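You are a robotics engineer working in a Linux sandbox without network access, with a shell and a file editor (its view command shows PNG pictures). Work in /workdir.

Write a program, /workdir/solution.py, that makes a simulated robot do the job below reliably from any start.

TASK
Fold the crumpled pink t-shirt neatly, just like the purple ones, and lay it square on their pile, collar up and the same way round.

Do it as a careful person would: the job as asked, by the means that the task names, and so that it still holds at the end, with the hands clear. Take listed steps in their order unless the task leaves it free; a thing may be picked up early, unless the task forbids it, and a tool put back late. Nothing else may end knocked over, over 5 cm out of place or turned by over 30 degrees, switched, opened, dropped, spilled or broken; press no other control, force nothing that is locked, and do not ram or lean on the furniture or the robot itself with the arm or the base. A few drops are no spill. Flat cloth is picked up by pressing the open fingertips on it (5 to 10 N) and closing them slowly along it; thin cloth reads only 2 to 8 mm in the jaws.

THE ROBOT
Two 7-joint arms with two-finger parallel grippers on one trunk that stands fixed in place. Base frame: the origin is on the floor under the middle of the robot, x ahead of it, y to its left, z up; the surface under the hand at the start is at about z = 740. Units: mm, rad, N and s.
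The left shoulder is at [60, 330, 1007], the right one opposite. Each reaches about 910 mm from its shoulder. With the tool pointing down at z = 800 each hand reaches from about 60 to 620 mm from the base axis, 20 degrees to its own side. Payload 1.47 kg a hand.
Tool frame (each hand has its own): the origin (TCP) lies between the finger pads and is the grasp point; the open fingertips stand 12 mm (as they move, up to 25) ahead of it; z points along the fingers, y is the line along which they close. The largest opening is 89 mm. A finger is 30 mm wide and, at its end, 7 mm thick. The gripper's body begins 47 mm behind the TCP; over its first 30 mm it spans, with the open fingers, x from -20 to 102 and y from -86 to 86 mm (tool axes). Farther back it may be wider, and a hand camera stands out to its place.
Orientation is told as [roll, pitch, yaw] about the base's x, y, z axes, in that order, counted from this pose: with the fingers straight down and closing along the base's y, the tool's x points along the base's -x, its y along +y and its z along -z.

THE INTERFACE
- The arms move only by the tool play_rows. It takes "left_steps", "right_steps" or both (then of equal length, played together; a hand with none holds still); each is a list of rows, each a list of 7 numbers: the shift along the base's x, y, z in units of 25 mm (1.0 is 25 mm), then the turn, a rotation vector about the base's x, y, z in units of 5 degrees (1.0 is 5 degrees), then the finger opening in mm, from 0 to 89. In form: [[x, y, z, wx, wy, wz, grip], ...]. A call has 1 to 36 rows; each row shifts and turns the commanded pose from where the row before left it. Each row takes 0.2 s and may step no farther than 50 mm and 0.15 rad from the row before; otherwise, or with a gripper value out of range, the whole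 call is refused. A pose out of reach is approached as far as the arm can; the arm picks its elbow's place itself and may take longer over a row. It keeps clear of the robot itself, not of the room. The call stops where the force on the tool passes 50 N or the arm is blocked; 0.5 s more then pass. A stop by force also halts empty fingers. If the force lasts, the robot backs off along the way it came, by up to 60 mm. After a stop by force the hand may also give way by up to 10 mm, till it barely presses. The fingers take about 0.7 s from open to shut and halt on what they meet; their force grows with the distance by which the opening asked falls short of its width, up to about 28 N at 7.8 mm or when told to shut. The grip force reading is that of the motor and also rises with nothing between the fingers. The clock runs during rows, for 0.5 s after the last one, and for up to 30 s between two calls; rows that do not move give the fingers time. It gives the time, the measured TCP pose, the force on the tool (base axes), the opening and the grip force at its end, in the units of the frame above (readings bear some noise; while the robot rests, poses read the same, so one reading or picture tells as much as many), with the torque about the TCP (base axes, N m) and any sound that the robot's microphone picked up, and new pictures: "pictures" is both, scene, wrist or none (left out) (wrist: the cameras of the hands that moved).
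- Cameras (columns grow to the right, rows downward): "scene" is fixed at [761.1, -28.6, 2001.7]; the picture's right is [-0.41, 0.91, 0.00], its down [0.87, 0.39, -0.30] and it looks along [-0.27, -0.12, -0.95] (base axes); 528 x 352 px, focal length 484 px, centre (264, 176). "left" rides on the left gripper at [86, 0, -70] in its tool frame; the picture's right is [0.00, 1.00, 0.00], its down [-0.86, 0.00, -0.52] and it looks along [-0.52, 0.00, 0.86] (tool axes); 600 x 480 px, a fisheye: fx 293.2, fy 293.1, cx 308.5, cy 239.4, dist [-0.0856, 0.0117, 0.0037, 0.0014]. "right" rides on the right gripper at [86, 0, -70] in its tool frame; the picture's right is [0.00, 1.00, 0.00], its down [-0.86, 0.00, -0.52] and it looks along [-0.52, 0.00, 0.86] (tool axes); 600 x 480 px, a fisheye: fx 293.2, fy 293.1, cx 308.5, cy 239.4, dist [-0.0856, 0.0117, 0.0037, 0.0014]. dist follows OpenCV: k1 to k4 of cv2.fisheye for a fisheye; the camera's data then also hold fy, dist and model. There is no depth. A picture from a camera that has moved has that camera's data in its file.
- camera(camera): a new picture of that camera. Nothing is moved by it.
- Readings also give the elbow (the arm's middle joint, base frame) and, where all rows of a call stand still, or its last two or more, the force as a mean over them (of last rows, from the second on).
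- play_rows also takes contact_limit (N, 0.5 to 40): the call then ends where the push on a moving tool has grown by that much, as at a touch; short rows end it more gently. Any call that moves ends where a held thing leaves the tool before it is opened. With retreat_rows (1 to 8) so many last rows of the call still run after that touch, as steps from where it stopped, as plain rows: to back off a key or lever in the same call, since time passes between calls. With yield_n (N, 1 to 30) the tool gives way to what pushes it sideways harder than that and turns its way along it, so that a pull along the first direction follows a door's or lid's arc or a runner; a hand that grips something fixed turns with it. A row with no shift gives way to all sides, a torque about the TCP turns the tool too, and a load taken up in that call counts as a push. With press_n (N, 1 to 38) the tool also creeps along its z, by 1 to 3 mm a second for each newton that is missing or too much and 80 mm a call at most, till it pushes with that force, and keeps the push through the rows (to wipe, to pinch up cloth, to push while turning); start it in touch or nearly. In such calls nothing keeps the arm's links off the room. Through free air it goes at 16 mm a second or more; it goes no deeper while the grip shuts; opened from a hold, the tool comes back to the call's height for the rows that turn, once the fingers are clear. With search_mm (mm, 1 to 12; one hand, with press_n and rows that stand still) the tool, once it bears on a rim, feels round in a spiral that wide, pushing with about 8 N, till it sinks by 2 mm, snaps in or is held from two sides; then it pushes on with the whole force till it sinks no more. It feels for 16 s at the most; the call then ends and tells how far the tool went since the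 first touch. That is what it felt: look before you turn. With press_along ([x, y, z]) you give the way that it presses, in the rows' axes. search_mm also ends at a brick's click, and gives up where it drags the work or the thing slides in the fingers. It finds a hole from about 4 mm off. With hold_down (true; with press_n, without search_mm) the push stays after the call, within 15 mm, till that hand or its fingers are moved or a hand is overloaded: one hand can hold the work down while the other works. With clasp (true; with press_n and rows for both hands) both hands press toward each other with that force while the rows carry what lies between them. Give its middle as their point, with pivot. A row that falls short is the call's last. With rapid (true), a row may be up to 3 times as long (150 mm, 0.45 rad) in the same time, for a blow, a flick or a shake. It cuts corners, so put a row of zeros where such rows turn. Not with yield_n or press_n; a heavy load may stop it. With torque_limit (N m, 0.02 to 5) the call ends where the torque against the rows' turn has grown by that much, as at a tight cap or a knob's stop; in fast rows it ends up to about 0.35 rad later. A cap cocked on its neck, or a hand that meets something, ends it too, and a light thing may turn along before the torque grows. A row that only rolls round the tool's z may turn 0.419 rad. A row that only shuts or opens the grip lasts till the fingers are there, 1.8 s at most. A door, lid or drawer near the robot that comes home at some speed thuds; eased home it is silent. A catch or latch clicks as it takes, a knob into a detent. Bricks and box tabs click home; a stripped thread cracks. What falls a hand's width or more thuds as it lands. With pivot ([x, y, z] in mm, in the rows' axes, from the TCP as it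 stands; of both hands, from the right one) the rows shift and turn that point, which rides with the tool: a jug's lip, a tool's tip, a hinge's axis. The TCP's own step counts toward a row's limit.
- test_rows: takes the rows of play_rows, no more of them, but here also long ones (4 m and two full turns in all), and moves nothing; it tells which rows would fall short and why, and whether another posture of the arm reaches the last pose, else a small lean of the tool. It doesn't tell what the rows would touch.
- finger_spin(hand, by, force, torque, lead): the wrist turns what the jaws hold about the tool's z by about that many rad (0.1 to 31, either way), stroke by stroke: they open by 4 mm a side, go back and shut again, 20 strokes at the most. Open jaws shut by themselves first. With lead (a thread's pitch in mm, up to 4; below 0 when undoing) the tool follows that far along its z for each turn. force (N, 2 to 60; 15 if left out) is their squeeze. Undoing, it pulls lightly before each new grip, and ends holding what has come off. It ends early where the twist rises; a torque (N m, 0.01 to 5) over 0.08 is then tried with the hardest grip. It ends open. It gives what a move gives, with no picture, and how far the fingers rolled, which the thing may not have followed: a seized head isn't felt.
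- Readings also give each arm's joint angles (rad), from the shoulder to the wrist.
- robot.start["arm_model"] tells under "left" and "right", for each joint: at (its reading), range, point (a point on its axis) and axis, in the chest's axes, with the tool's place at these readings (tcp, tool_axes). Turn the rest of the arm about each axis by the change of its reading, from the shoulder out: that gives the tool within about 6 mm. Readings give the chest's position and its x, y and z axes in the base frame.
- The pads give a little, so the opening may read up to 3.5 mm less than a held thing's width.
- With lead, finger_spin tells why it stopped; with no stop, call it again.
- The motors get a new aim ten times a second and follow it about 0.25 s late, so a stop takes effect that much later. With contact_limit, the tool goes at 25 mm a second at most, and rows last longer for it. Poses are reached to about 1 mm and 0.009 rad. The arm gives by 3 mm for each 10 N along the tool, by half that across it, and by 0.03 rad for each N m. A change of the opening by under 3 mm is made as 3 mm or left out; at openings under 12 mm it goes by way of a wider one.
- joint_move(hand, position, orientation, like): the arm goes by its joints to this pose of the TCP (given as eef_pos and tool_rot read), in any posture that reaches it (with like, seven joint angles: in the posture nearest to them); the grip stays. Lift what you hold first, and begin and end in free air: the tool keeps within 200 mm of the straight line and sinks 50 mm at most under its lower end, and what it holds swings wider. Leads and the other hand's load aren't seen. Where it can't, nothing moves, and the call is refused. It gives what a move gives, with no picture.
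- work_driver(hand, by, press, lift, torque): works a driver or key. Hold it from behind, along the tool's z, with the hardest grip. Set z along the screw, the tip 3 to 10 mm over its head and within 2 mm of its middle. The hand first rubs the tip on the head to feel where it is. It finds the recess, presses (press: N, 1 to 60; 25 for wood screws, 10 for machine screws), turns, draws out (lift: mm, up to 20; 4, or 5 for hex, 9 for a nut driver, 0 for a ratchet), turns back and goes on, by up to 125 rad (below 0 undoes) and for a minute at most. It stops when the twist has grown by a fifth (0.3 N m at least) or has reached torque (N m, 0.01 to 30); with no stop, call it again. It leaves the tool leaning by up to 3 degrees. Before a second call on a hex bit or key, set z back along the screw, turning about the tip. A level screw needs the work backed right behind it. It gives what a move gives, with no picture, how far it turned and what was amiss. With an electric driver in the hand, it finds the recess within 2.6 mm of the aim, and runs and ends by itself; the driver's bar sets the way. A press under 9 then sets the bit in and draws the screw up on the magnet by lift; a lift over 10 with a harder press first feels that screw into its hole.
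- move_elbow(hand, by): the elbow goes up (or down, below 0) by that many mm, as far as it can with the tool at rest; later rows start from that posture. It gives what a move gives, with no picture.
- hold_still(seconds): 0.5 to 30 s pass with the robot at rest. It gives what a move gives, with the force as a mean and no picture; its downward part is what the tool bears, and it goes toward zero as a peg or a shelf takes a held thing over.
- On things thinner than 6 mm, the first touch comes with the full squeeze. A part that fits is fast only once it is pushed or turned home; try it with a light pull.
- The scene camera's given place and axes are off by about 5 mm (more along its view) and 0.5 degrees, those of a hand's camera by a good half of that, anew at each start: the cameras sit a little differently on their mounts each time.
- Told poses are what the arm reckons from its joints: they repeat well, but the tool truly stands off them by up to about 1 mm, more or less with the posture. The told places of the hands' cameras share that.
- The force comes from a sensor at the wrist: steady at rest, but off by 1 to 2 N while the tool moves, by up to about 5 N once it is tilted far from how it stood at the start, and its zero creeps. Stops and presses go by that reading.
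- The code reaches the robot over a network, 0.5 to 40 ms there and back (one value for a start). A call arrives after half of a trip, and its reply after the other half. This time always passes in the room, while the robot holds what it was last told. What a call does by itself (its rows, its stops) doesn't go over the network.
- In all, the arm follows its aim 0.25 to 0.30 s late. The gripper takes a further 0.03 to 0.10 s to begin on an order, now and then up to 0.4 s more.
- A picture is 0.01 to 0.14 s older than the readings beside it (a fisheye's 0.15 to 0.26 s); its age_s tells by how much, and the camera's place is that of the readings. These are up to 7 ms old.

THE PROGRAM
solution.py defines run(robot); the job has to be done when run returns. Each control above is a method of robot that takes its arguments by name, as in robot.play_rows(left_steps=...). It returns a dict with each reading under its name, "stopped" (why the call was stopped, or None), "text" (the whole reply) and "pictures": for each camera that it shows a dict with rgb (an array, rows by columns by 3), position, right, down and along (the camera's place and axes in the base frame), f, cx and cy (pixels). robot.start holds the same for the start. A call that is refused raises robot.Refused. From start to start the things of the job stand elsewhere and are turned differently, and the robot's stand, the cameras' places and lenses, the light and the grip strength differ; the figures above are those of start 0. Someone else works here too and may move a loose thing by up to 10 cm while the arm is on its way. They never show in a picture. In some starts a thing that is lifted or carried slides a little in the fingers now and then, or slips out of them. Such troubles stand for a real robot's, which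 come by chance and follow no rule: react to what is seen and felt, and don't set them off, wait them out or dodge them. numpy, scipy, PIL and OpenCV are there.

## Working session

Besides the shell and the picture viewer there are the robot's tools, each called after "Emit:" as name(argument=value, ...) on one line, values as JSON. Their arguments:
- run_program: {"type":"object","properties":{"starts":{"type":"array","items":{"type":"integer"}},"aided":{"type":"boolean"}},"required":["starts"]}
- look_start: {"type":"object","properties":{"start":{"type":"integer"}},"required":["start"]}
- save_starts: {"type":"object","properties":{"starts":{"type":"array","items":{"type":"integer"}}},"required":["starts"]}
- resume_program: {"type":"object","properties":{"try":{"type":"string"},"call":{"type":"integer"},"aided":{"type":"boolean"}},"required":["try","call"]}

Start 0 reads:
t: 0.0
left_eef_pos: [450.4, 106.0, 1003.2]
left_tool_rot: [0.0, 0.0, 0.0]
left_contact_force: [0.0, 0.0, 0.0]
left_wrist_torque: [0.0, 0.0, 0.0]
left_grip_width: 88.8
left_grip_force: 0.1
left_joint angles: [0.478, -0.086, 0.042, 2.032, 0.003, 1.196, -2.623]
left_elbow: [83.0, 315.9, 1303.0]
right_eef_pos: [361.9, -288.6, 1099.4]
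right_tool_rot: [0.0, 0.0, 0.0]
right_contact_force: [0.0, 0.0, 0.0]
right_wrist_torque: [0.0, 0.0, 0.0]
right_grip_width: 88.8
right_grip_force: 0.1
right_joint angles: [-0.951, -0.84, 0.651, 2.152, 0.473, 1.7, 2.726]
right_elbow: [-24.1, -156.9, 1233.9]
chest position: [0.0, -0.1, 1007.0]
chest axes: [[1.0, 0.0004, 0.0], [-0.0004, 1.0, 0.0], [0.0, 0.0, 1.0]]
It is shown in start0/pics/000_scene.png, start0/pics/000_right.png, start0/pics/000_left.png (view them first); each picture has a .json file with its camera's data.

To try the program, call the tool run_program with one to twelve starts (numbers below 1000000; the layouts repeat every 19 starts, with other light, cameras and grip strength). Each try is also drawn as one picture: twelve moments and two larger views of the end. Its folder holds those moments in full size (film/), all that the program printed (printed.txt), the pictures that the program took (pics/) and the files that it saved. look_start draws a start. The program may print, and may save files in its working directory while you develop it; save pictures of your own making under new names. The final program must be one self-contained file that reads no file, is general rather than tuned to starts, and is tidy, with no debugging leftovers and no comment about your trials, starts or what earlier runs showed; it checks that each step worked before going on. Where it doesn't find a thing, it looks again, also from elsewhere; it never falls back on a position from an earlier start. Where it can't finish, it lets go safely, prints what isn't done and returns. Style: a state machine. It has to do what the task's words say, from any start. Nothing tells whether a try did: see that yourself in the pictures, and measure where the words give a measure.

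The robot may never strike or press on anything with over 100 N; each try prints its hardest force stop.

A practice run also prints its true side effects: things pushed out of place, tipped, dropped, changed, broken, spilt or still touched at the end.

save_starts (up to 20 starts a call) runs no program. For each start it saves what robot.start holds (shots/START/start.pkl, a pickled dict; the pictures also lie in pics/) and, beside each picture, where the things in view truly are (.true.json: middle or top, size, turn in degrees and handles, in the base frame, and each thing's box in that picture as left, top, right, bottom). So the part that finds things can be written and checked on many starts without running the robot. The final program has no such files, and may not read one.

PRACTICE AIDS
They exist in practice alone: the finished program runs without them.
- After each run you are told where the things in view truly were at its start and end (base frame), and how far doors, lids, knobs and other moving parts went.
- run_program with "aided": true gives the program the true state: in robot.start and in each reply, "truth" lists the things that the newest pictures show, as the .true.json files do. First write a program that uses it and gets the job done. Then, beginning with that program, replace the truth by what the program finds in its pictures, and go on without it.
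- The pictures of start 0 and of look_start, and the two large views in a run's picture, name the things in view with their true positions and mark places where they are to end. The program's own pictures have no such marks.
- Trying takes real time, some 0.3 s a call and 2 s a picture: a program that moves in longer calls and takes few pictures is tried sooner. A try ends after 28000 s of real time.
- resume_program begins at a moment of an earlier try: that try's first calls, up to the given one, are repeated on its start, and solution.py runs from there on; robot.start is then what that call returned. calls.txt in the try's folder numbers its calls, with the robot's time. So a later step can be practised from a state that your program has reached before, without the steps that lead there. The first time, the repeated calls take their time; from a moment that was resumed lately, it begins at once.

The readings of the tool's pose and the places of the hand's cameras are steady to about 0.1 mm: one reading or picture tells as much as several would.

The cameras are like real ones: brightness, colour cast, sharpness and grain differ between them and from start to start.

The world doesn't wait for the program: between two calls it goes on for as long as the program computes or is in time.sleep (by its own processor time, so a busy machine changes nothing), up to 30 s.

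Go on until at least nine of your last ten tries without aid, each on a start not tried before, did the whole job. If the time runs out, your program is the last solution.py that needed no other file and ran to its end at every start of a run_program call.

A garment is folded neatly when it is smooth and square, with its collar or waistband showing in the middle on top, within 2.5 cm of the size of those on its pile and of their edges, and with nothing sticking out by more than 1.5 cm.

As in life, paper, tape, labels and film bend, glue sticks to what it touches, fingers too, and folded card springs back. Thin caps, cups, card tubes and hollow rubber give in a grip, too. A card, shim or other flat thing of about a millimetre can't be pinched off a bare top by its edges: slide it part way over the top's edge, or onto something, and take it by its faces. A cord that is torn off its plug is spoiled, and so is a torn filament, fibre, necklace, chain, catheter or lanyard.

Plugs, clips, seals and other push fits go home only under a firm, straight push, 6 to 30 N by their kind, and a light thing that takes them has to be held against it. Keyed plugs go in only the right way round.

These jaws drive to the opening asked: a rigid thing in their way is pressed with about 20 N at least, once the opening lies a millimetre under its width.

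```bash
cd /workdir; ls -laR . | head -50; cat start0/pics/*.json; nproc; free -g; python3 -c "import numpy, scipy, cv2, PIL, sys; print(sys.version, numpy.__version__, scipy.__version__, cv2.__version__)"; pip list 2>/dev/null
```

```text
.:
total 16
drwxr-xr-x  4 agent agent 4096 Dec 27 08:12 .
drwxr-xr-x 22 root  root  4096 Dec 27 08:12 ..
drwxr-xr-x  2 agent agent 4096 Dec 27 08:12 pics
drwxr-xr-x  3 agent agent 4096 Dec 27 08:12 start0

./pics:
total 8
drwxr-xr-x 2 agent agent 4096 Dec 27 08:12 .
drwxr-xr-x 4 agent agent 4096 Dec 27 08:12 ..

./start0:
total 12
drwxr-xr-x 3 agent agent 4096 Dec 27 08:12 .
drwxr-xr-x 4 agent agent 4096 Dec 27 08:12 ..
drwxr-xr-x 2 agent agent 4096 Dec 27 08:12 pics

./start0/pics:
total 936
drwxr-xr-x 2 agent agent   4096 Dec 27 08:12 .
drwxr-xr-x 3 agent agent   4096 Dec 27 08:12 ..
-rw-r--r-- 1 agent agent    266 Jan  1  1970 000_left.json
-rw-r--r-- 1 agent agent 391467 Jan  1  1970 000_left.png
-rw-r--r-- 1 agent agent    270 Jan  1  1970 000_right.json
-rw-r--r-- 1 agent agent 313100 Jan  1  1970 000_right.png
-rw-r--r-- 1 agent agent    194 Jan  1  1970 000_scene.json
-rw-r--r-- 1 agent agent 226709 Jan  1  1970 000_scene.png
{"position": [364.3, 106.8, 1071.6], "right": [-0.0012, 1.0, -0.0], "down": [0.8553, 0.001, 0.5182], "along": [0.5182, 0.0005, -0.8553], "f": 293.2, "cx": 308.5, "cy": 239.4, "fy": 293.1, "dist": [-0.0856, 0.0117, 0.0037, 0.0014], "model": "fisheye", "age_s": 0.226}{"position": [275.7, -288.1, 1169.8], "right": [-0.0006, 1.0, 0.0004], "down": [0.8557, 0.0003, 0.5175], "along": [0.5175, 0.0007, -0.8557], "f": 293.2, "cx": 308.5, "cy": 239.4, "fy": 293.1, "dist": [-0.0856, 0.0117, 0.0037, 0.0014], "model": "fisheye", "age_s": 0.227}{"position": [761.1, -28.6, 2001.7], "right": [-0.407, 0.9134, 0.0], "down":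 [0.8713, 0.3882, -0.3003], "along": [-0.2743, -0.1222, -0.9539], "f": 483.6, "cx": 264.0, "cy": 176.0, "age_s": 0.02}2
               total        used        free      shared  buff/cache   available
Mem:               3           0           3           0           0           3
Swap:              0           0           0
3.13.15 (main, Aug  5 2026, 12:25:43) [GCC 15.3.0] 2.3.5 1.16.1 4.12.0
```

View /workdir/start0/pics/000_scene.png

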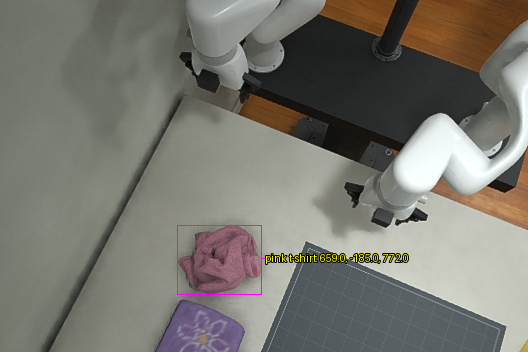

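View /workdir/start0/pics/000_right.png

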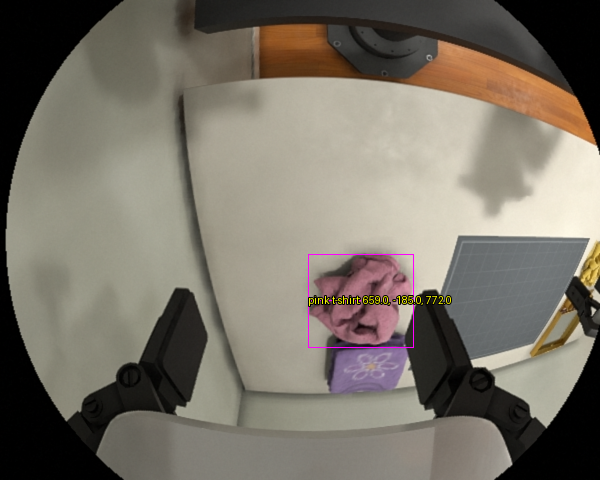

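View /workdir/start0/pics/000_left.png

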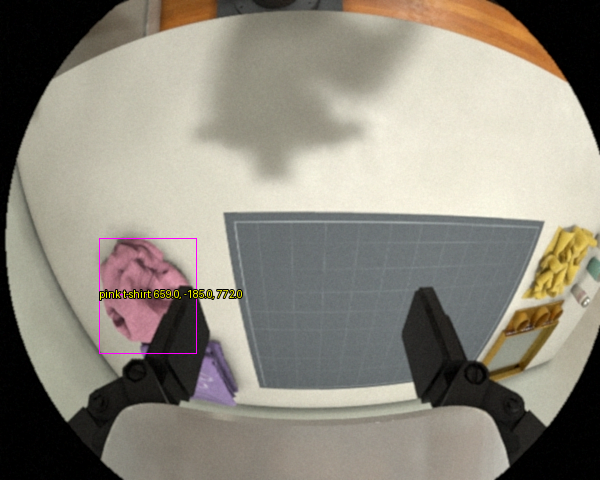

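Emit:
save_starts(starts=[0,1,2,3,4,5,6,7,8,9,10,11,12,13,14,15,16,17,18])

```text
shots/0: start.pkl, pics/000_scene.true.json, pics/000_right.true.json, pics/000_left.true.json
shots/1: start.pkl, pics/000_scene.true.json, pics/000_right.true.json, pics/000_left.true.json
shots/2: start.pkl, pics/000_scene.true.json, pics/000_right.true.json, pics/000_left.true.json
shots/3: start.pkl, pics/000_scene.true.json, pics/000_right.true.json, pics/000_left.true.json
shots/4: start.pkl, pics/000_scene.true.json, pics/000_right.true.json, pics/000_left.true.json
shots/5: start.pkl, pics/000_scene.true.json, pics/000_right.true.json, pics/000_left.true.json
shots/6: start.pkl, pics/000_scene.true.json, pics/000_right.true.json, pics/000_left.true.json
shots/7: start.pkl, pics/000_scene.true.json, pics/000_right.true.json, pics/000_left.true.json
shots/8: start.pkl, pics/000_scene.true.json, pics/000_right.true.json, pics/000_left.true.json
shots/9: start.pkl, pics/000_scene.true.json, pics/000_right.true.json, pics/000_left.true.json
shots/10: start.pkl, pics/000_scene.true.json, pics/000_right.true.json, pics/000_left.true.json
shots/11: start.pkl, pics/000_scene.true.json, pics/000_right.true.json, pics/000_left.true.json
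shots/12: start.pkl, pics/000_scene.true.json, pics/000_right.true.json, pics/000_left.true.json
shots/13: start.pkl, pics/000_scene.true.json, pics/000_right.true.json, pics/000_left.true.json
shots/14: start.pkl, pics/000_scene.true.json, pics/000_right.true.json, pics/000_left.true.json
shots/15: start.pkl, pics/000_scene.true.json, pics/000_right.true.json, pics/000_left.true.json
shots/16: start.pkl, pics/000_scene.true.json, pics/000_right.true.json, pics/000_left.true.json
shots/17: start.pkl, pics/000_scene.true.json, pics/000_right.true.json, pics/000_left.true.json
shots/18: start.pkl, pics/000_scene.true.json, pics/000_right.true.json, pics/000_left.true.json
```

Emit:
look_start(start=1)

```text
t: 0.0
left_eef_pos: [382.3, 84.5, 1083.5]
left_tool_rot: [0.0, 0.0, 0.0]
left_contact_force: [0.0, 0.0, 0.0]
left_wrist_torque: [0.0, 0.0, 0.0]
left_grip_width: 89.0
left_grip_force: 0.2
left_joint angles: [0.737, -0.25, -0.075, 1.967, -0.019, 1.424, -2.475]
left_elbow: [47.1, 347.1, 1303.8]
right_eef_pos: [422.0, -378.4, 1048.1]
right_tool_rot: [0.0, 0.0, 0.0]
right_contact_force: [0.0, 0.0, 0.0]
right_wrist_torque: [0.0, 0.0, 0.0]
right_grip_width: 89.0
right_grip_force: 0.2
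right_joint angles: [-1.115, -0.581, 0.757, 2.171, 0.391, 1.428, 2.637]
right_elbow: [36.2, -198.1, 1273.0]
chest position: [-0.1, -0.1, 1007.0]
chest axes: [[1.0, 0.0, 0.0], [0.0, 1.0, 0.0], [0.0, 0.0, 1.0]]
pictures: runs/002_start1/pics/000_scene.png, runs/002_start1/pics/000_right.png, runs/002_start1/pics/000_left.png
```

```bash
cd /workdir; ls shots/0 shots/0/pics; for i in 0 1 2; do cat shots/$i/pics/000_scene.true.json; echo; done; cat shots/0/pics/000_right.true.json; python3 -c "
import pickle
d=pickle.load(open('shots/0/start.pkl','rb'))
for k,v in d.items():
    if k=='pictures': print({a:{x:(y if x!='rgb' else y.shape) for x,y in b.items()} for a,b in v.items()})
    else: print(k,v)
"
mkdir -p tools view
cat > tools/montage.py <<'E'
import sys,cv2,numpy as np
def montage(files,out,cols=4,scale=1.0,labels=None):
    ims=[cv2.imread(f) if isinstance(f,str) else f for f in files]
    ims=[cv2.resize(i,None,fx=scale,fy=scale,interpolation=cv2.INTER_AREA if scale<1 else cv2.INTER_CUBIC) for i in ims]
    h=max(i.shape[0] for i in ims);w=max(i.shape[1] for i in ims)
    rows=(len(ims)+cols-1)//cols
    M=np.zeros((rows*h,cols*w,3),np.uint8)
    for k,i in enumerate(ims):
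        r,c=divmod(k,cols);M[r*h:r*h+i.shape[0],c*w:c*w+i.shape[1]]=i
        t=labels[k] if labels else (files[k][-28:] if isinstance(files[k],str) else str(k))
        cv2.putText(M,t,(c*w+3,r*h+14),0,0.45,(0,0,0),3);cv2.putText(M,t,(c*w+3,r*h+14),0,0.45,(0,255,255),1)
    cv2.imwrite(out,M)
if __name__=='__main__':
    montage(sys.argv[4:],sys.argv[1],int(sys.argv[2]),float(sys.argv[3]))
E
python3 tools/montage.py view/m.png 4 0.9 $(for i in $(seq 0 18); do echo shots/$i/pics/000_scene.png; done)
```

```text
shots/0:
pics
start.pkl

shots/0/pics:
000_left.json
000_left.png
000_left.true.json
000_right.json
000_right.png
000_right.true.json
000_scene.json
000_scene.png
000_scene.true.json
{"time_s": 0.0, "things": [{"name": "pink t-shirt", "centre": [659.0, -185.0, 772.0], "corners": [[566.0, -152.0, 742.0], [625.0, -280.0, 743.0], [748.0, -216.0, 789.0], [655.0, -82.0, 742.0]], "top_z": 851.0, "own_corners": [[641.0, -232.0, 741.0], [646.0, -167.0, 741.0], [645.0, -100.0, 741.0], [695.0, -251.0, 741.0]], "lies_open": 0.19, "neck": [658.0, -142.0, 779.0], "box": [177, 225, 261, 294]}]}
{"time_s": 0.0, "things": [{"name": "pink t-shirt", "centre": [657.0, -220.0, 772.0], "corners": [[561.0, -208.0, 742.0], [716.0, -318.0, 750.0], [749.0, -234.0, 781.0], [636.0, -118.0, 747.0]], "top_z": 851.0, "own_corners": [[644.0, -269.0, 741.0], [642.0, -203.0, 741.0], [635.0, -136.0, 741.0], [699.0, -283.0, 741.0]], "lies_open": 0.18, "neck": [651.0, -177.0, 779.0], "box": [144, 234, 262, 339]}]}
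{"time_s": 0.0, "things": [{"name": "pink t-shirt", "centre": [669.0, -165.0, 773.0], "corners": [[574.0, -139.0, 742.0], [643.0, -262.0, 743.0], [760.0, -187.0, 789.0], [656.0, -62.0, 742.0]], "top_z": 851.0, "own_corners": [[655.0, -212.0, 741.0], [655.0, -147.0, 741.0], [647.0, -80.0, 741.0], [711.0, -227.0, 741.0]], "lies_open": 0.19, "neck": [664.0, -121.0, 779.0], "box": [210, 173, 318, 279]}]}
{"time_s": 0.0, "things": [{"name": "pink t-shirt", "centre": [659.0, -185.0, 772.0], "corners": [[566.0, -152.0, 742.0], [625.0, -280.0, 743.0], [748.0, -216.0, 789.0], [655.0, -82.0, 742.0]], "top_z": 851.0, "own_corners": [[641.0, -232.0, 741.0], [646.0, -167.0, 741.0], [645.0, -100.0, 741.0], [695.0, -251.0, 741.0]], "lies_open": 0.19, "neck": [658.0, -142.0, 779.0], "box": [308, 254, 413, 347]}]}stopped None
text t: 0.0
left_eef_pos: [450.4, 106.0, 1003.2]
left_tool_rot: [0.0, 0.0, 0.0]
left_contact_force: [0.0, 0.0, 0.0]
left_wrist_torque: [0.0, 0.0, 0.0]
left_grip_width: 88.8
left_grip_force: 0.1
left_joint angles: [0.478, -0.086, 0.042, 2.032, 0.003, 1.196, -2.623]
left_elbow: [83.0, 315.9, 1303.0]
right_eef_pos: [361.9, -288.6, 1099.4]
right_tool_rot: [0.0, 0.0, 0.0]
right_contact_force: [0.0, 0.0, 0.0]
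right_wrist_torque: [0.0, 0.0, 0.0]
right_grip_width: 88.8
right_grip_force: 0.1
right_joint angles: [-0.951, -0.84, 0.651, 2.152, 0.473, 1.7, 2.726]
right_elbow: [-24.1, -156.9, 1233.9]
chest position: [0.0, -0.1, 1007.0]
chest axes: [[1.0, 0.0004, 0.0], [-0.0004, 1.0, 0.0], [0.0, 0.0, 1.0]]
t 0.0
left_eef_pos [450.4, 106.0, 1003.2]
left_tool_rot [0.0, 0.0, 0.0]
left_contact_force [0.0, 0.0, 0.0]
left_wrist_torque [0.0, 0.0, 0.0]
left_grip_width 88.8
left_grip_force 0.1
left_joint angles [0.478, -0.086, 0.042, 2.032, 0.003, 1.196, -2.623]
left_elbow [83.0, 315.9, 1303.0]
right_eef_pos [361.9, -288.6, 1099.4]
right_tool_rot [0.0, 0.0, 0.0]
right_contact_force [0.0, 0.0, 0.0]
right_wrist_torque [0.0, 0.0, 0.0]
right_grip_width 88.8
right_grip_force 0.1
right_joint angles [-0.951, -0.84, 0.651, 2.152, 0.473, 1.7, 2.726]
right_elbow [-24.1, -156.9, 1233.9]
chest position [0.0, -0.1, 1007.0]
chest axes [[1.0, 0.0004, 0.0], [-0.0004, 1.0, 0.0], [0.0, 0.0, 1.0]]
{'scene': {'position': array([ 761.1,  -28.6, 2001.7]), 'right': array([-0.407 ,  0.9134,  0.    ]), 'down': array([ 0.8713,  0.3882, -0.3003]), 'along': array([-0.2743, -0.1222, -0.9539]), 'f': 483.6, 'cx': 264.0, 'cy': 176.0, 'age_s': 0.02, 'rgb': (352, 528, 3)}, 'right': {'position': array([ 275.7, -288.1, 1169.8]), 'right': array([-6.e-04,  1.e+00,  4.e-04]), 'down': array([8.557e-01, 3.000e-04, 5.175e-01]), 'along': array([ 5.175e-01,  7.000e-04, -8.557e-01]), 'f': 293.2, 'cx': 308.5, 'cy': 239.4, 'fy': 293.1, 'dist': array([-0.0856,  0.0117,  0.0037,  0.0014]), 'model': 'fisheye', 'age_s': 0.227, 'rgb': (480, 600, 3)}, 'left': {'position': array([ 364.3,  106.8, 1071.6]), 'right': array([-0.0012,  1.    , -0.    ]), 'down': array([0.8553, 0.001 , 0.5182]), 'along': array([ 5.182e-01,  5.000e-04, -8.553e-01]), 'f':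 293.2, 'cx': 308.5, 'cy': 239.4, 'fy': 293.1, 'dist': array([-0.0856,  0.0117,  0.0037,  0.0014]), 'model': 'fisheye', 'age_s': 0.226, 'rgb': (480, 600, 3)}}
arm_model {'left': {'at': [0.47822, -0.08604, 0.04154, 2.03209, 0.00367, 1.1952, -2.62306], 'range': [[-3.05433, 3.05433], [-2.02458, 2.05949], [-3.05433, 3.05433], [-0.05236, 3.15905], [-3.05433, 3.05433], [-1.65806, 3.10669], [-3.05433, 3.05433]], 'point': [[60.0, 330.0, 0.0], [60.0, 330.0, 0.0], [37.6, 341.6, 291.9], [83.0, 315.6, 296.4], [384.4, 143.5, 243.0], [384.4, 143.5, 243.0], [450.5, 105.8, 146.1]], 'axis': [[0.0, 0.0, -1.0], [0.4602, 0.8878, 0.0], [0.0764, -0.0396, -0.9963], [0.4965, 0.868, 0.0036], [-0.8083, 0.4608, 0.3665], [0.4953, 0.8687, 0.0001], [-0.0005, 0.0001, 1.0]], 'slides': [False, False, False, False, False, False, False], 'tcp': [450.5, 105.8, -3.7], 'tool_axes': [[-1.0, -0.0003, -0.0005], [-0.0003, 1.0, -0.0001], [0.0005, -0.0001, -1.0]]}, 'right': {'at': [-0.95208, -0.83915, 0.65118, 2.15129, 0.47229, 1.70013, 2.7262], 'range': [[-3.05433, 3.05433], [-2.02458, 2.05949], [-3.05433, 3.05433], [-0.05236, 3.15905], [-3.05433, 3.05433], [-1.65806, 3.10669], [-3.05433, 3.05433]], 'point': [[60.0, -330.0, 0.0], [60.0, -330.0, 0.0], [-66.5, -152.4, 195.7], [-24.3, -156.7, 226.8], [292.5, -258.0, 339.3], [292.5, -258.0, 339.3], [362.0, -288.6, 242.2]], 'axis': [[0.0, 0.0, 1.0], [0.8146, 0.58, 0.0], [-0.4316, 0.6062, 0.6681], [0.413, 0.7912, -0.4511], [0.9073, -0.4004, 0.1285], [0.4037, 0.9149, 0.0], [-0.0005, 0.0002, -1.0]], 'slides': [False, False, False, False, False, False, False], 'tcp': [361.9, -288.6, 92.4], 'tool_axes': [[-1.0, 0.0002, 0.0005], [0.0002, 1.0, 0.0002], [-0.0005, 0.0002, -1.0]]}}
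```

View /workdir/view/m.png

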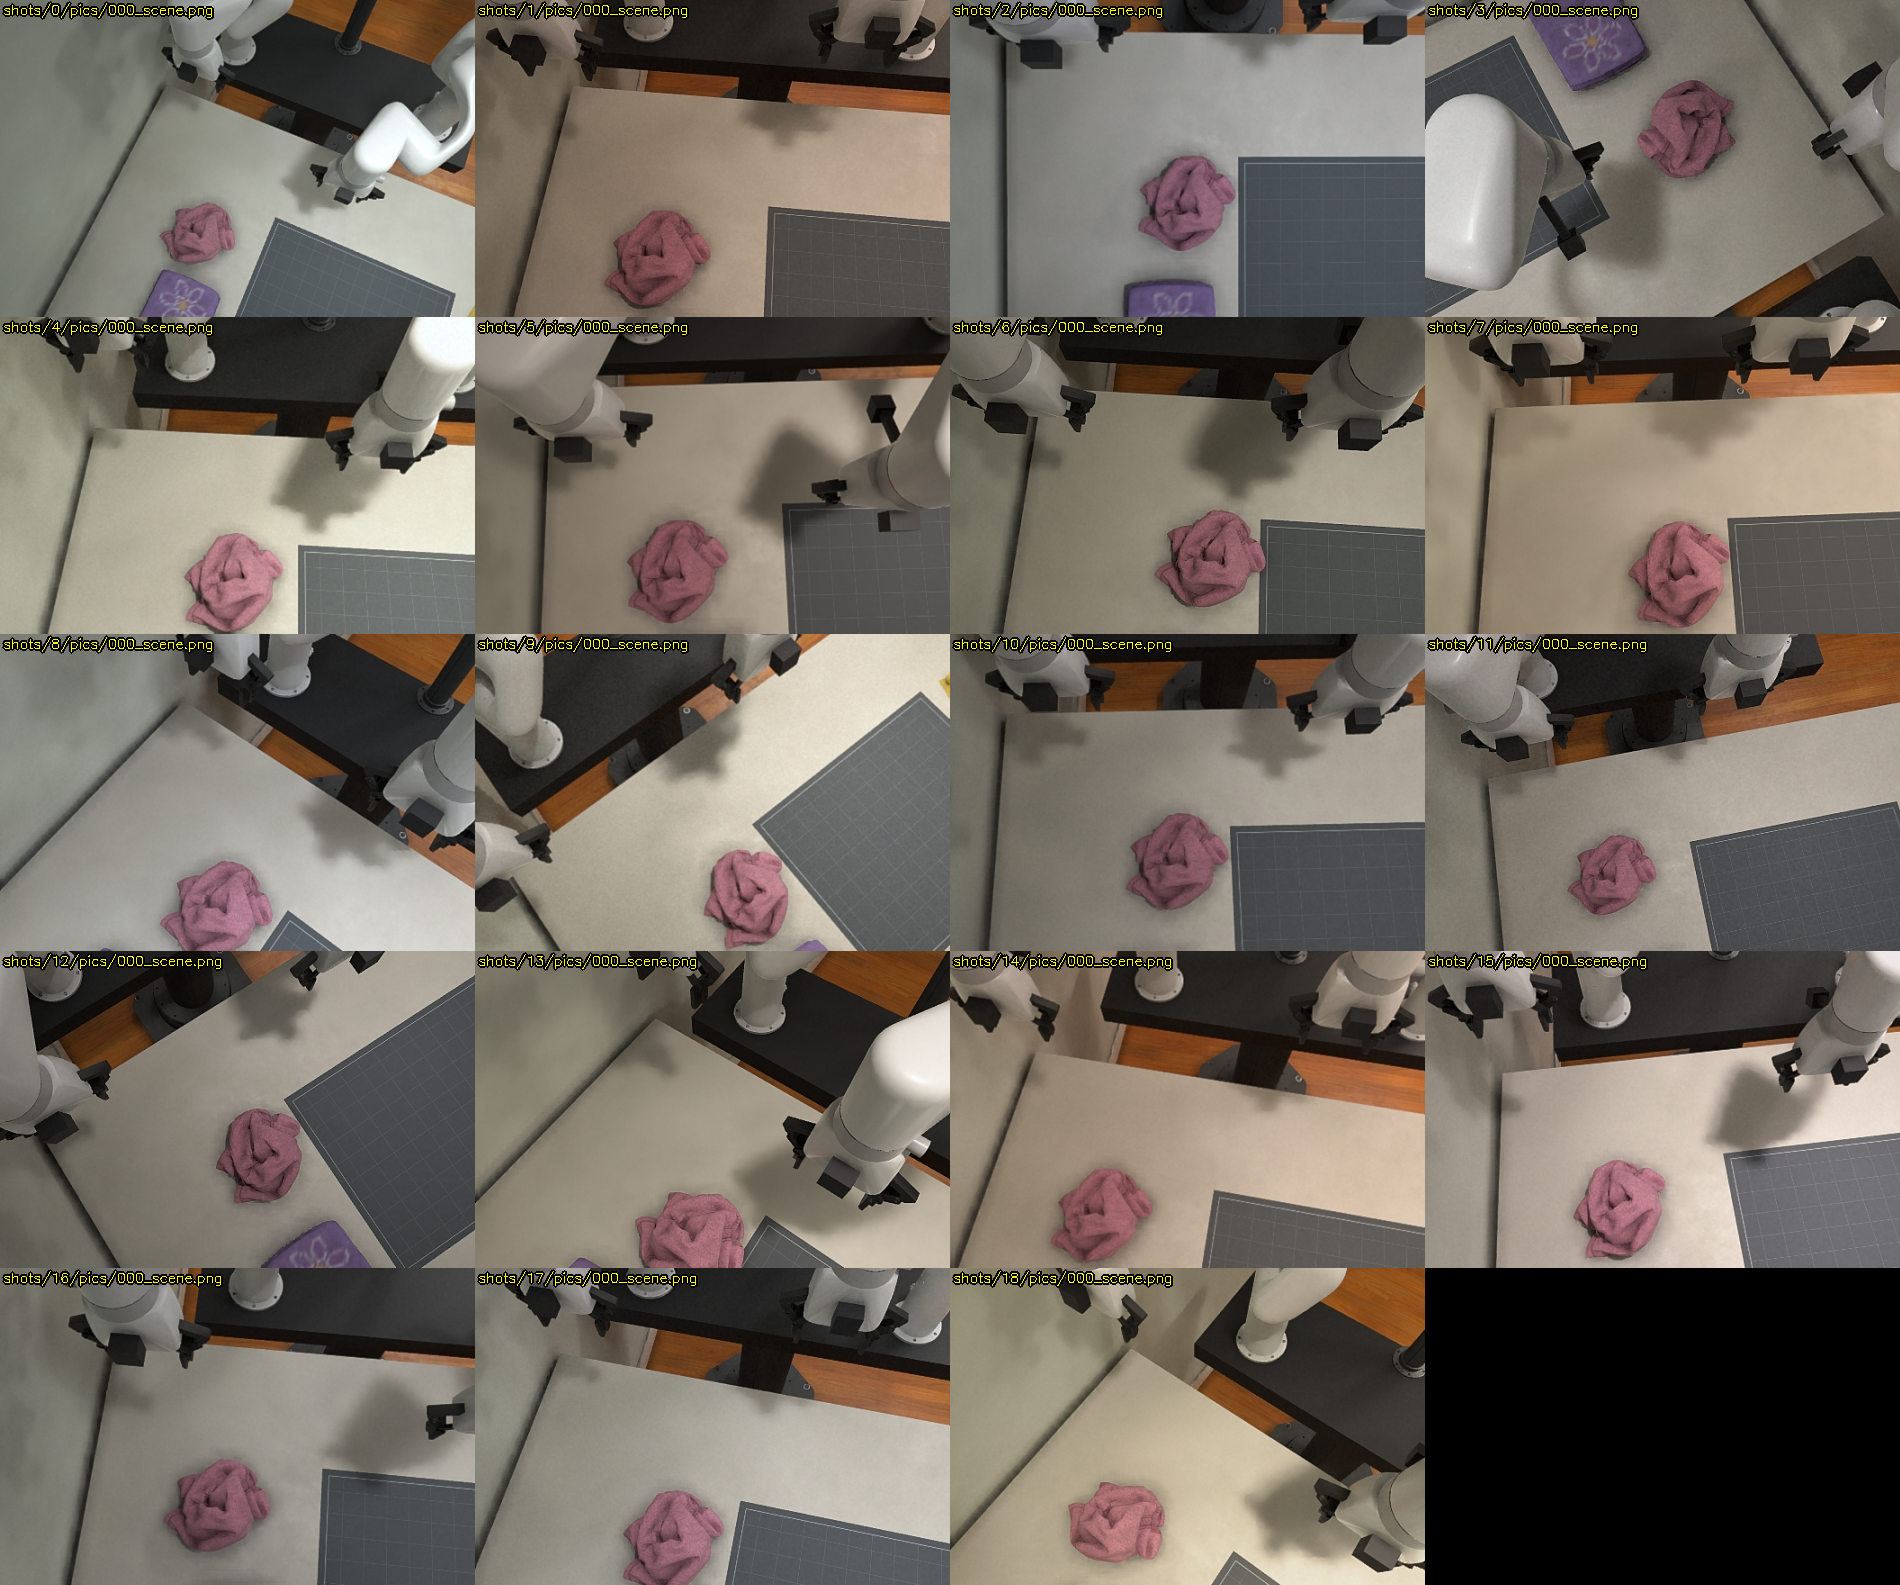

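```bash
cd /workdir; python3 - <<'E'
import json,pickle,numpy as np
for i in range(19):
    t=json.load(open(f'shots/{i}/pics/000_scene.true.json'))['things']
    d=pickle.load(open(f'shots/{i}/start.pkl','rb'))
    names=set()
    for c in ('scene','left','right'):
        names|={x['name'] for x in json.load(open(f'shots/{i}/pics/000_{c}.true.json'))['things']}
    s=t[0]; oc=np.array(s['own_corners']); 
    print(i,names,s['centre'],s['top_z'],s['lies_open'],'neck',np.array(s['neck'])-s['centre'],'oc',(oc-s['centre'])[:,:2].tolist(), d['left_eef_pos'],d['right_eef_pos'],d['chest position'],d['pictures']['scene']['position'],d['pictures']['scene']['f'],d['pictures']['scene']['rgb'].shape)
E
python3 tools/montage.py view/m.png 4 0.8 $(for i in $(seq 0 15); do echo shots/$i/pics/000_right.png; done)
```

```text
0 {'pink t-shirt'} [659.0, -185.0, 772.0] 851.0 0.19 neck [-1. 43.  7.] oc [[-18.0, -47.0], [-13.0, 18.0], [-14.0, 85.0], [36.0, -66.0]] [450.4, 106.0, 1003.2] [361.9, -288.6, 1099.4] [0.0, -0.1, 1007.0] [ 761.1  -28.6 2001.7] 483.6 (352, 528, 3)
1 {'pink t-shirt'} [657.0, -220.0, 772.0] 851.0 0.18 neck [-6. 43.  7.] oc [[-13.0, -49.0], [-15.0, 17.0], [-22.0, 84.0], [42.0, -63.0]] [382.3, 84.5, 1083.5] [422.0, -378.4, 1048.1] [-0.1, -0.1, 1007.0] [ 816.9 -101.2 1631.2] 483.6 (352, 528, 3)
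2 {'pink t-shirt'} [669.0, -165.0, 773.0] 851.0 0.19 neck [-5. 44.  6.] oc [[-14.0, -47.0], [-14.0, 18.0], [-22.0, 85.0], [42.0, -62.0]] [389.2, 38.8, 1076.7] [425.6, -327.5, 1105.0] [0.0, -0.1, 1006.9] [ 567.4 -204.3 1659.4] 483.6 (352, 528, 3)
3 {'pink t-shirt', 'folded purple t-shirt'} [554.0, -276.0, 772.0] 851.0 0.18 neck [14. 41.  7.] oc [[-34.0, -37.0], [-6.0, 22.0], [18.0, 85.0], [9.0, -75.0]] [521.0, -26.9, 1003.6] [384.8, -429.8, 1004.7] [-0.1, 0.0, 1007.0] [ 373.8 -118.7 1604. ] 483.6 (352, 528, 3)
4 {'pink t-shirt'} [613.0, -184.0, 772.0] 851.0 0.18 neck [-13.  41.   7.] oc [[-4.0, -50.0], [-17.0, 14.0], [-37.0, 79.0], [53.0, -53.0]] [461.7, 31.8, 1008.6] [363.3, -383.0, 1100.9] [-0.0, 0.1, 1006.9] [ 786.1 -161.6 1627.1] 483.6 (352, 528, 3)
5 {'pink t-shirt'} [601.0, -268.0, 772.0] 851.0 0.19 neck [-9. 42.  7.] oc [[-9.0, -49.0], [-16.0, 16.0], [-28.0, 82.0], [47.0, -59.0]] [496.2, 15.7, 1032.7] [404.8, -348.4, 1033.1] [-0.0, -0.1, 1007.0] [ 569.9 -186.2 1624. ] 483.6 (352, 528, 3)
6 {'pink t-shirt'} [611.0, -100.0, 772.0] 851.0 0.18 neck [ 3. 44.  7.] oc [[-23.0, -44.0], [-11.0, 20.0], [-5.0, 87.0], [28.0, -69.0]] [462.5, 25.9, 1079.9] [458.7, -354.5, 1056.9] [-0.1, 0.0, 1007.1] [ 676.7 -144.8 1610.6] 483.6 (352, 528, 3)
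7 {'pink t-shirt'} [630.0, -103.0, 772.0] 851.0 0.18 neck [-15.  41.   7.] oc [[-2.0, -50.0], [-18.0, 14.0], [-41.0, 77.0], [55.0, -51.0]] [390.4, 31.3, 1082.3] [376.1, -270.1, 1070.5] [0.0, -0.0, 1006.9] [ 679.8 -131.5 1604.5] 483.6 (352, 528, 3)
8 {'pink t-shirt'} [608.0, -111.0, 772.0] 851.0 0.19 neck [-19.  39.   7.] oc [[3.0, -50.0], [-19.0, 11.0], [-48.0, 72.0], [60.0, -46.0]] [387.6, 58.1, 1052.0] [369.8, -278.4, 1078.0] [0.0, 0.1, 1007.0] [ 697.7  -10.5 1609.1] 483.6 (352, 528, 3)
9 {'pink t-shirt'} [639.0, -161.0, 772.0] 851.0 0.18 neck [-5. 43.  7.] oc [[-14.0, -48.0], [-14.0, 17.0], [-21.0, 84.0], [42.0, -63.0]] [391.0, 28.9, 1095.8] [416.0, -431.8, 1081.7] [-0.0, -0.1, 1007.1] [ 632.9 -253.5 1678.4] 483.6 (352, 528, 3)
10 {'pink t-shirt'} [646.0, -165.0, 772.0] 851.0 0.18 neck [-3. 44.  7.] oc [[-16.0, -47.0], [-13.0, 18.0], [-16.0, 86.0], [38.0, -65.0]] [455.6, 81.9, 1014.8] [422.6, -322.6, 1032.3] [-0.2, 0.1, 1007.0] [ 704.3 -144.1 1632.5] 483.6 (352, 528, 3)
11 {'pink t-shirt'} [618.0, -203.0, 772.0] 851.0 0.19 neck [11. 42.  7.] oc [[-31.0, -39.0], [-7.0, 21.0], [11.0, 86.0], [15.0, -74.0]] [384.0, 75.8, 1104.0] [383.3, -259.3, 1062.9] [-0.1, 0.0, 1007.1] [ 630.3  -79.3 1661.2] 405.0 (352, 528, 3)
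12 {'pink t-shirt'} [649.0, -162.0, 772.0] 851.0 0.18 neck [-4. 44.  7.] oc [[-15.0, -47.0], [-14.0, 18.0], [-19.0, 85.0], [40.0, -63.0]] [456.3, 77.7, 1029.4] [442.2, -371.1, 1068.4] [0.0, 0.1, 1007.1] [ 631.  -219.5 1669.3] 483.6 (352, 528, 3)
13 {'pink t-shirt'} [593.0, -144.0, 772.0] 851.0 0.18 neck [ 4. 43.  7.] oc [[-23.0, -44.0], [-11.0, 20.0], [-4.0, 87.0], [28.0, -70.0]] [462.6, 5.3, 1031.8] [368.5, -326.5, 1109.5] [-0.1, -0.0, 1007.0] [ 710.8  -15.1 1587.4] 483.6 (352, 528, 3)
14 {'pink t-shirt'} [671.0, -324.0, 772.0] 851.0 0.18 neck [-11.  42.   7.] oc [[-6.0, -50.0], [-17.0, 15.0], [-33.0, 80.0], [50.0, -56.0]] [390.2, 32.7, 1097.6] [439.2, -466.8, 1064.6] [0.1, 0.2, 1007.0] [ 793.  -129.5 1671.5] 483.6 (352, 528, 3)
15 {'pink t-shirt'} [568.0, -331.0, 772.0] 851.0 0.19 neck [-18.  40.   7.] oc [[2.0, -49.0], [-19.0, 12.0], [-47.0, 74.0], [59.0, -46.0]] [462.9, 7.9, 1033.1] [359.0, -445.1, 1112.2] [0.1, -0.1, 1006.9] [ 766.  -271.9 1633.6] 483.6 (352, 528, 3)
16 {'pink t-shirt'} [574.0, -363.0, 772.0] 851.0 0.19 neck [ 3. 44.  7.] oc [[-22.0, -44.0], [-11.0, 20.0], [-6.0, 87.0], [30.0, -69.0]] [462.2, -12.0, 1059.7] [405.0, -459.2, 1097.2] [-0.0, -0.1, 1007.1] [ 642.6 -322.7 1647.7] 483.6 (352, 528, 3)
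17 {'pink t-shirt'} [683.0, -121.0, 772.0] 851.0 0.19 neck [-18.  40.   7.] oc [[2.0, -50.0], [-19.0, 12.0], [-47.0, 73.0], [59.0, -46.0]] [384.1, 75.2, 1077.5] [407.4, -328.0, 1034.7] [-0.0, 0.0, 1007.2] [ 783.   -21.8 1625.5] 483.6 (352, 528, 3)
18 {'pink t-shirt'} [623.0, -333.0, 772.0] 851.0 0.19 neck [ 5. 43.  7.] oc [[-25.0, -43.0], [-10.0, 20.0], [-1.0, 87.0], [25.0, -71.0]] [462.6, 10.2, 1097.4] [387.9, -482.6, 1082.2] [0.0, 0.0, 1007.1] [ 669.8 -119.7 1674.5] 483.6 (352, 528, 3)
```

View /workdir/view/m.png

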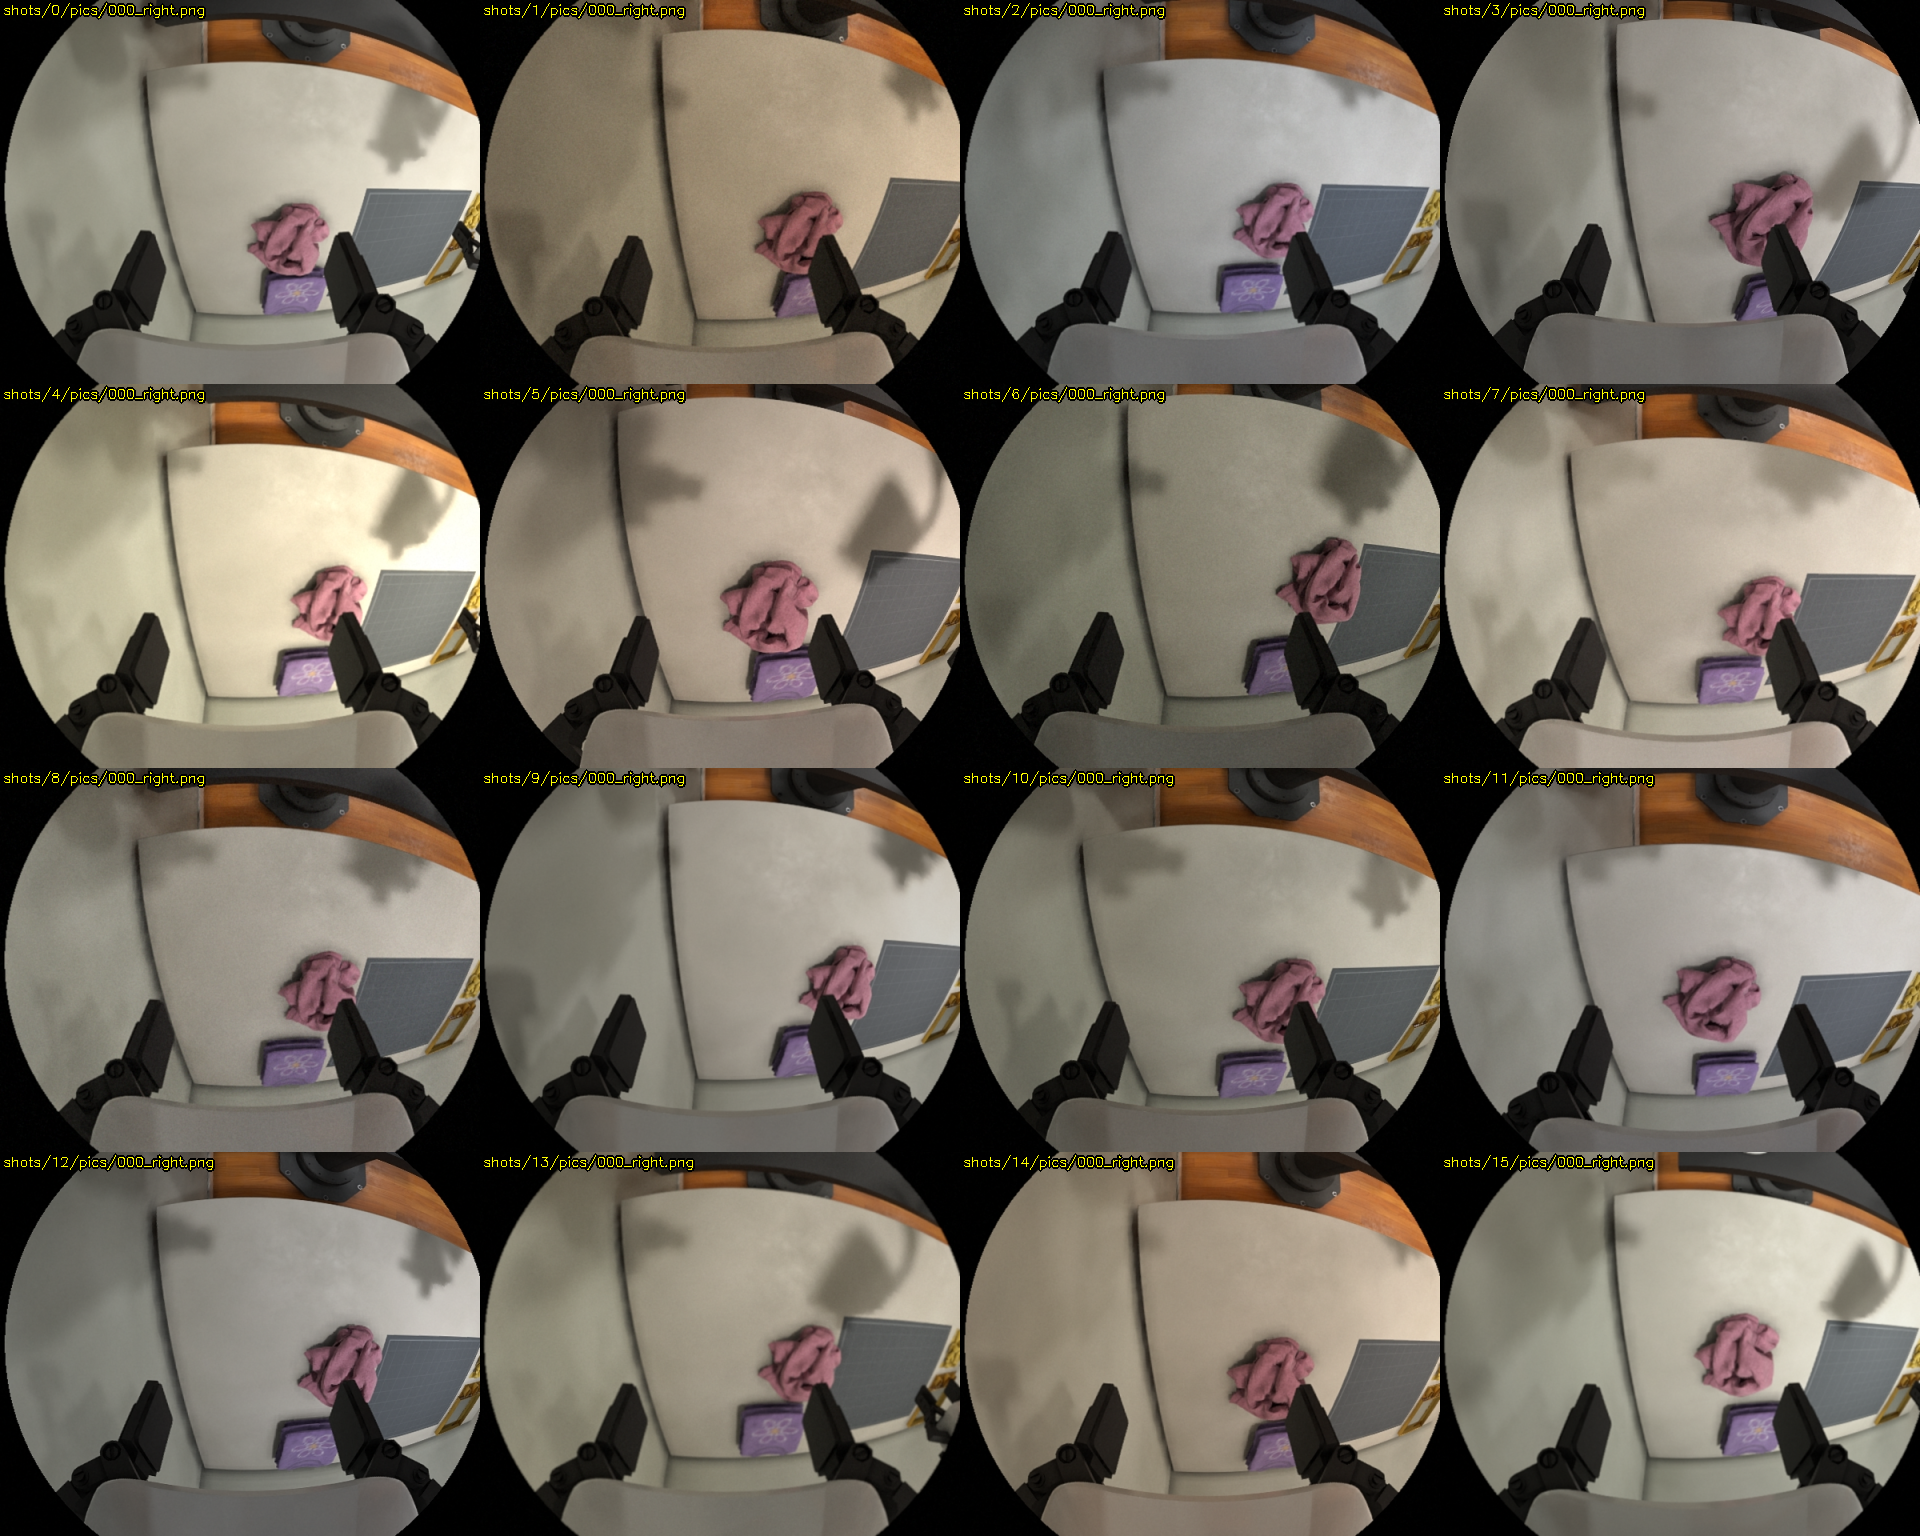

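```bash
cd /workdir; cat shots/3/pics/000_scene.true.json; echo; cat > tools/geo.py <<'E'
import numpy as np, cv2, json, pickle
def load_pic(path):
    c=json.load(open(path[:-4]+'.json'))
    c['rgb']=cv2.imread(path)[:,:,::-1].copy()
    return c
def project(c,P):
    P=np.asarray(P,float)-np.asarray(c['position'],float)
    x=P@np.asarray(c['right']);y=P@np.asarray(c['down']);z=P@np.asarray(c['along'])
    if c.get('model')=='fisheye':
        r=np.hypot(x,y)+1e-9;t=np.arctan2(r,z);k=c['dist']
        td=t*(1+k[0]*t**2+k[1]*t**4+k[2]*t**6+k[3]*t**8)
        return np.stack([c['cx']+c['f']*td*x/r,c['cy']+c['fy']*td*y/r],-1)
    z=np.maximum(z,1e-3)
    return np.stack([c['cx']+c['f']*x/z,c['cy']+c.get('fy',c['f'])*y/z],-1)
def ray(c,uv):
    uv=np.asarray(uv,float)
    x=(uv[...,0]-c['cx'])/c['f'];y=(uv[...,1]-c['cy'])/c.get('fy',c['f'])
    if c.get('model')=='fisheye':
        td=np.hypot(x,y)+1e-9;t=td.copy();k=c['dist']
        for _ in range(12):
            t=t-(t*(1+k[0]*t**2+k[1]*t**4+k[2]*t**6+k[3]*t**8)-td)/(1+3*k[0]*t**2+5*k[1]*t**4+7*k[2]*t**6+9*k[3]*t**8)
        x,y,z=np.sin(t)*x/td,np.sin(t)*y/td,np.cos(t)
    else: z=np.ones_like(x)
    d=x[...,None]*np.asarray(c['right'])+y[...,None]*np.asarray(c['down'])+z[...,None]*np.asarray(c['along'])
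    return d/np.linalg.norm(d,axis=-1,keepdims=True)
def on_plane(c,uv,z):
    d=ray(c,uv);p=np.asarray(c['position'],float)
    return p+d*((z-p[2])/d[...,2])[...,None]
def topview(c,z=740,xr=(100,1150),yr=(-700,800),res=1.5,grid=True):
    # x up, y left
    xs=np.arange(xr[1],xr[0],-res);ys=np.arange(yr[1],yr[0],-res)
    Y,X=np.meshgrid(ys,xs)
    uv=project(c,np.stack([X,Y,np.full_like(X,z)],-1)).astype(np.float32)
    im=cv2.remap(np.ascontiguousarray(c['rgb'][:,:,::-1]),uv[...,0],uv[...,1],cv2.INTER_CUBIC)
    if grid:
        for x in range(int(np.ceil(xr[0]/100)*100),int(xr[1]),100):
            r=int((xr[1]-x)/res)
            cv2.putText(im,str(x),(0,r),0,0.4,(0,255,255),1)
            for y in range(int(np.ceil(yr[0]/100)*100),int(yr[1]),100):
                cc=int((yr[1]-y)/res); cv2.drawMarker(im,(cc,r),(0,255,255),cv2.MARKER_CROSS,5,1)
        for y in range(int(np.ceil(yr[0]/100)*100),int(yr[1]),100):
            cv2.putText(im,str(y),(int((yr[1]-y)/res)-12,im.shape[0]-3),0,0.4,(0,255,255),1)
    return im
E
python3 - <<'E'
import sys; sys.path.insert(0,'/workdir/tools')
from geo import *; from montage import montage
ims=[];lab=[]
for s in (0,3,16):
    for c in ('scene','right','left'):
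        ims.append(topview(load_pic(f'/workdir/shots/{s}/pics/000_{c}.png'),res=2.4));lab.append(f'{s} {c}')
montage(ims,'/workdir/view/m.png',3,1,lab)
E
```

```text
{"time_s": 0.0, "things": [{"name": "pink t-shirt", "centre": [554.0, -276.0, 772.0], "corners": [[480.0, -211.0, 742.0], [487.0, -352.0, 743.0], [625.0, -337.0, 789.0], [588.0, -179.0, 742.0]], "top_z": 851.0, "own_corners": [[520.0, -313.0, 741.0], [548.0, -254.0, 741.0], [572.0, -191.0, 741.0], [563.0, -351.0, 741.0]], "lies_open": 0.18, "neck": [568.0, -235.0, 779.0], "box": [236, 89, 345, 198]}, {"name": "folded purple t-shirt", "centre": [841.0, -193.0, 792.0], "size": [189.0, 229.0, 21.0], "yaw": -90.0, "tilt": 0, "foot_top_z": [782.0, 802.0], "box": [112, 0, 244, 95]}, {"name": "folded purple t-shirt", "centre": [847.0, -199.0, 771.0], "size": [189.0, 229.0, 21.0], "yaw": -89.0, "tilt": 0, "foot_top_z": [758.0, 783.0], "box": [167, 0, 248, 98]}, {"name": "folded purple t-shirt", "centre": [850.0, -195.0, 750.0], "size": [189.0, 229.0, 21.0], "yaw": -91.0, "tilt": 0, "foot_top_z": [738.0, 762.0], "box": [134, 51, 242, 101]}]}
```

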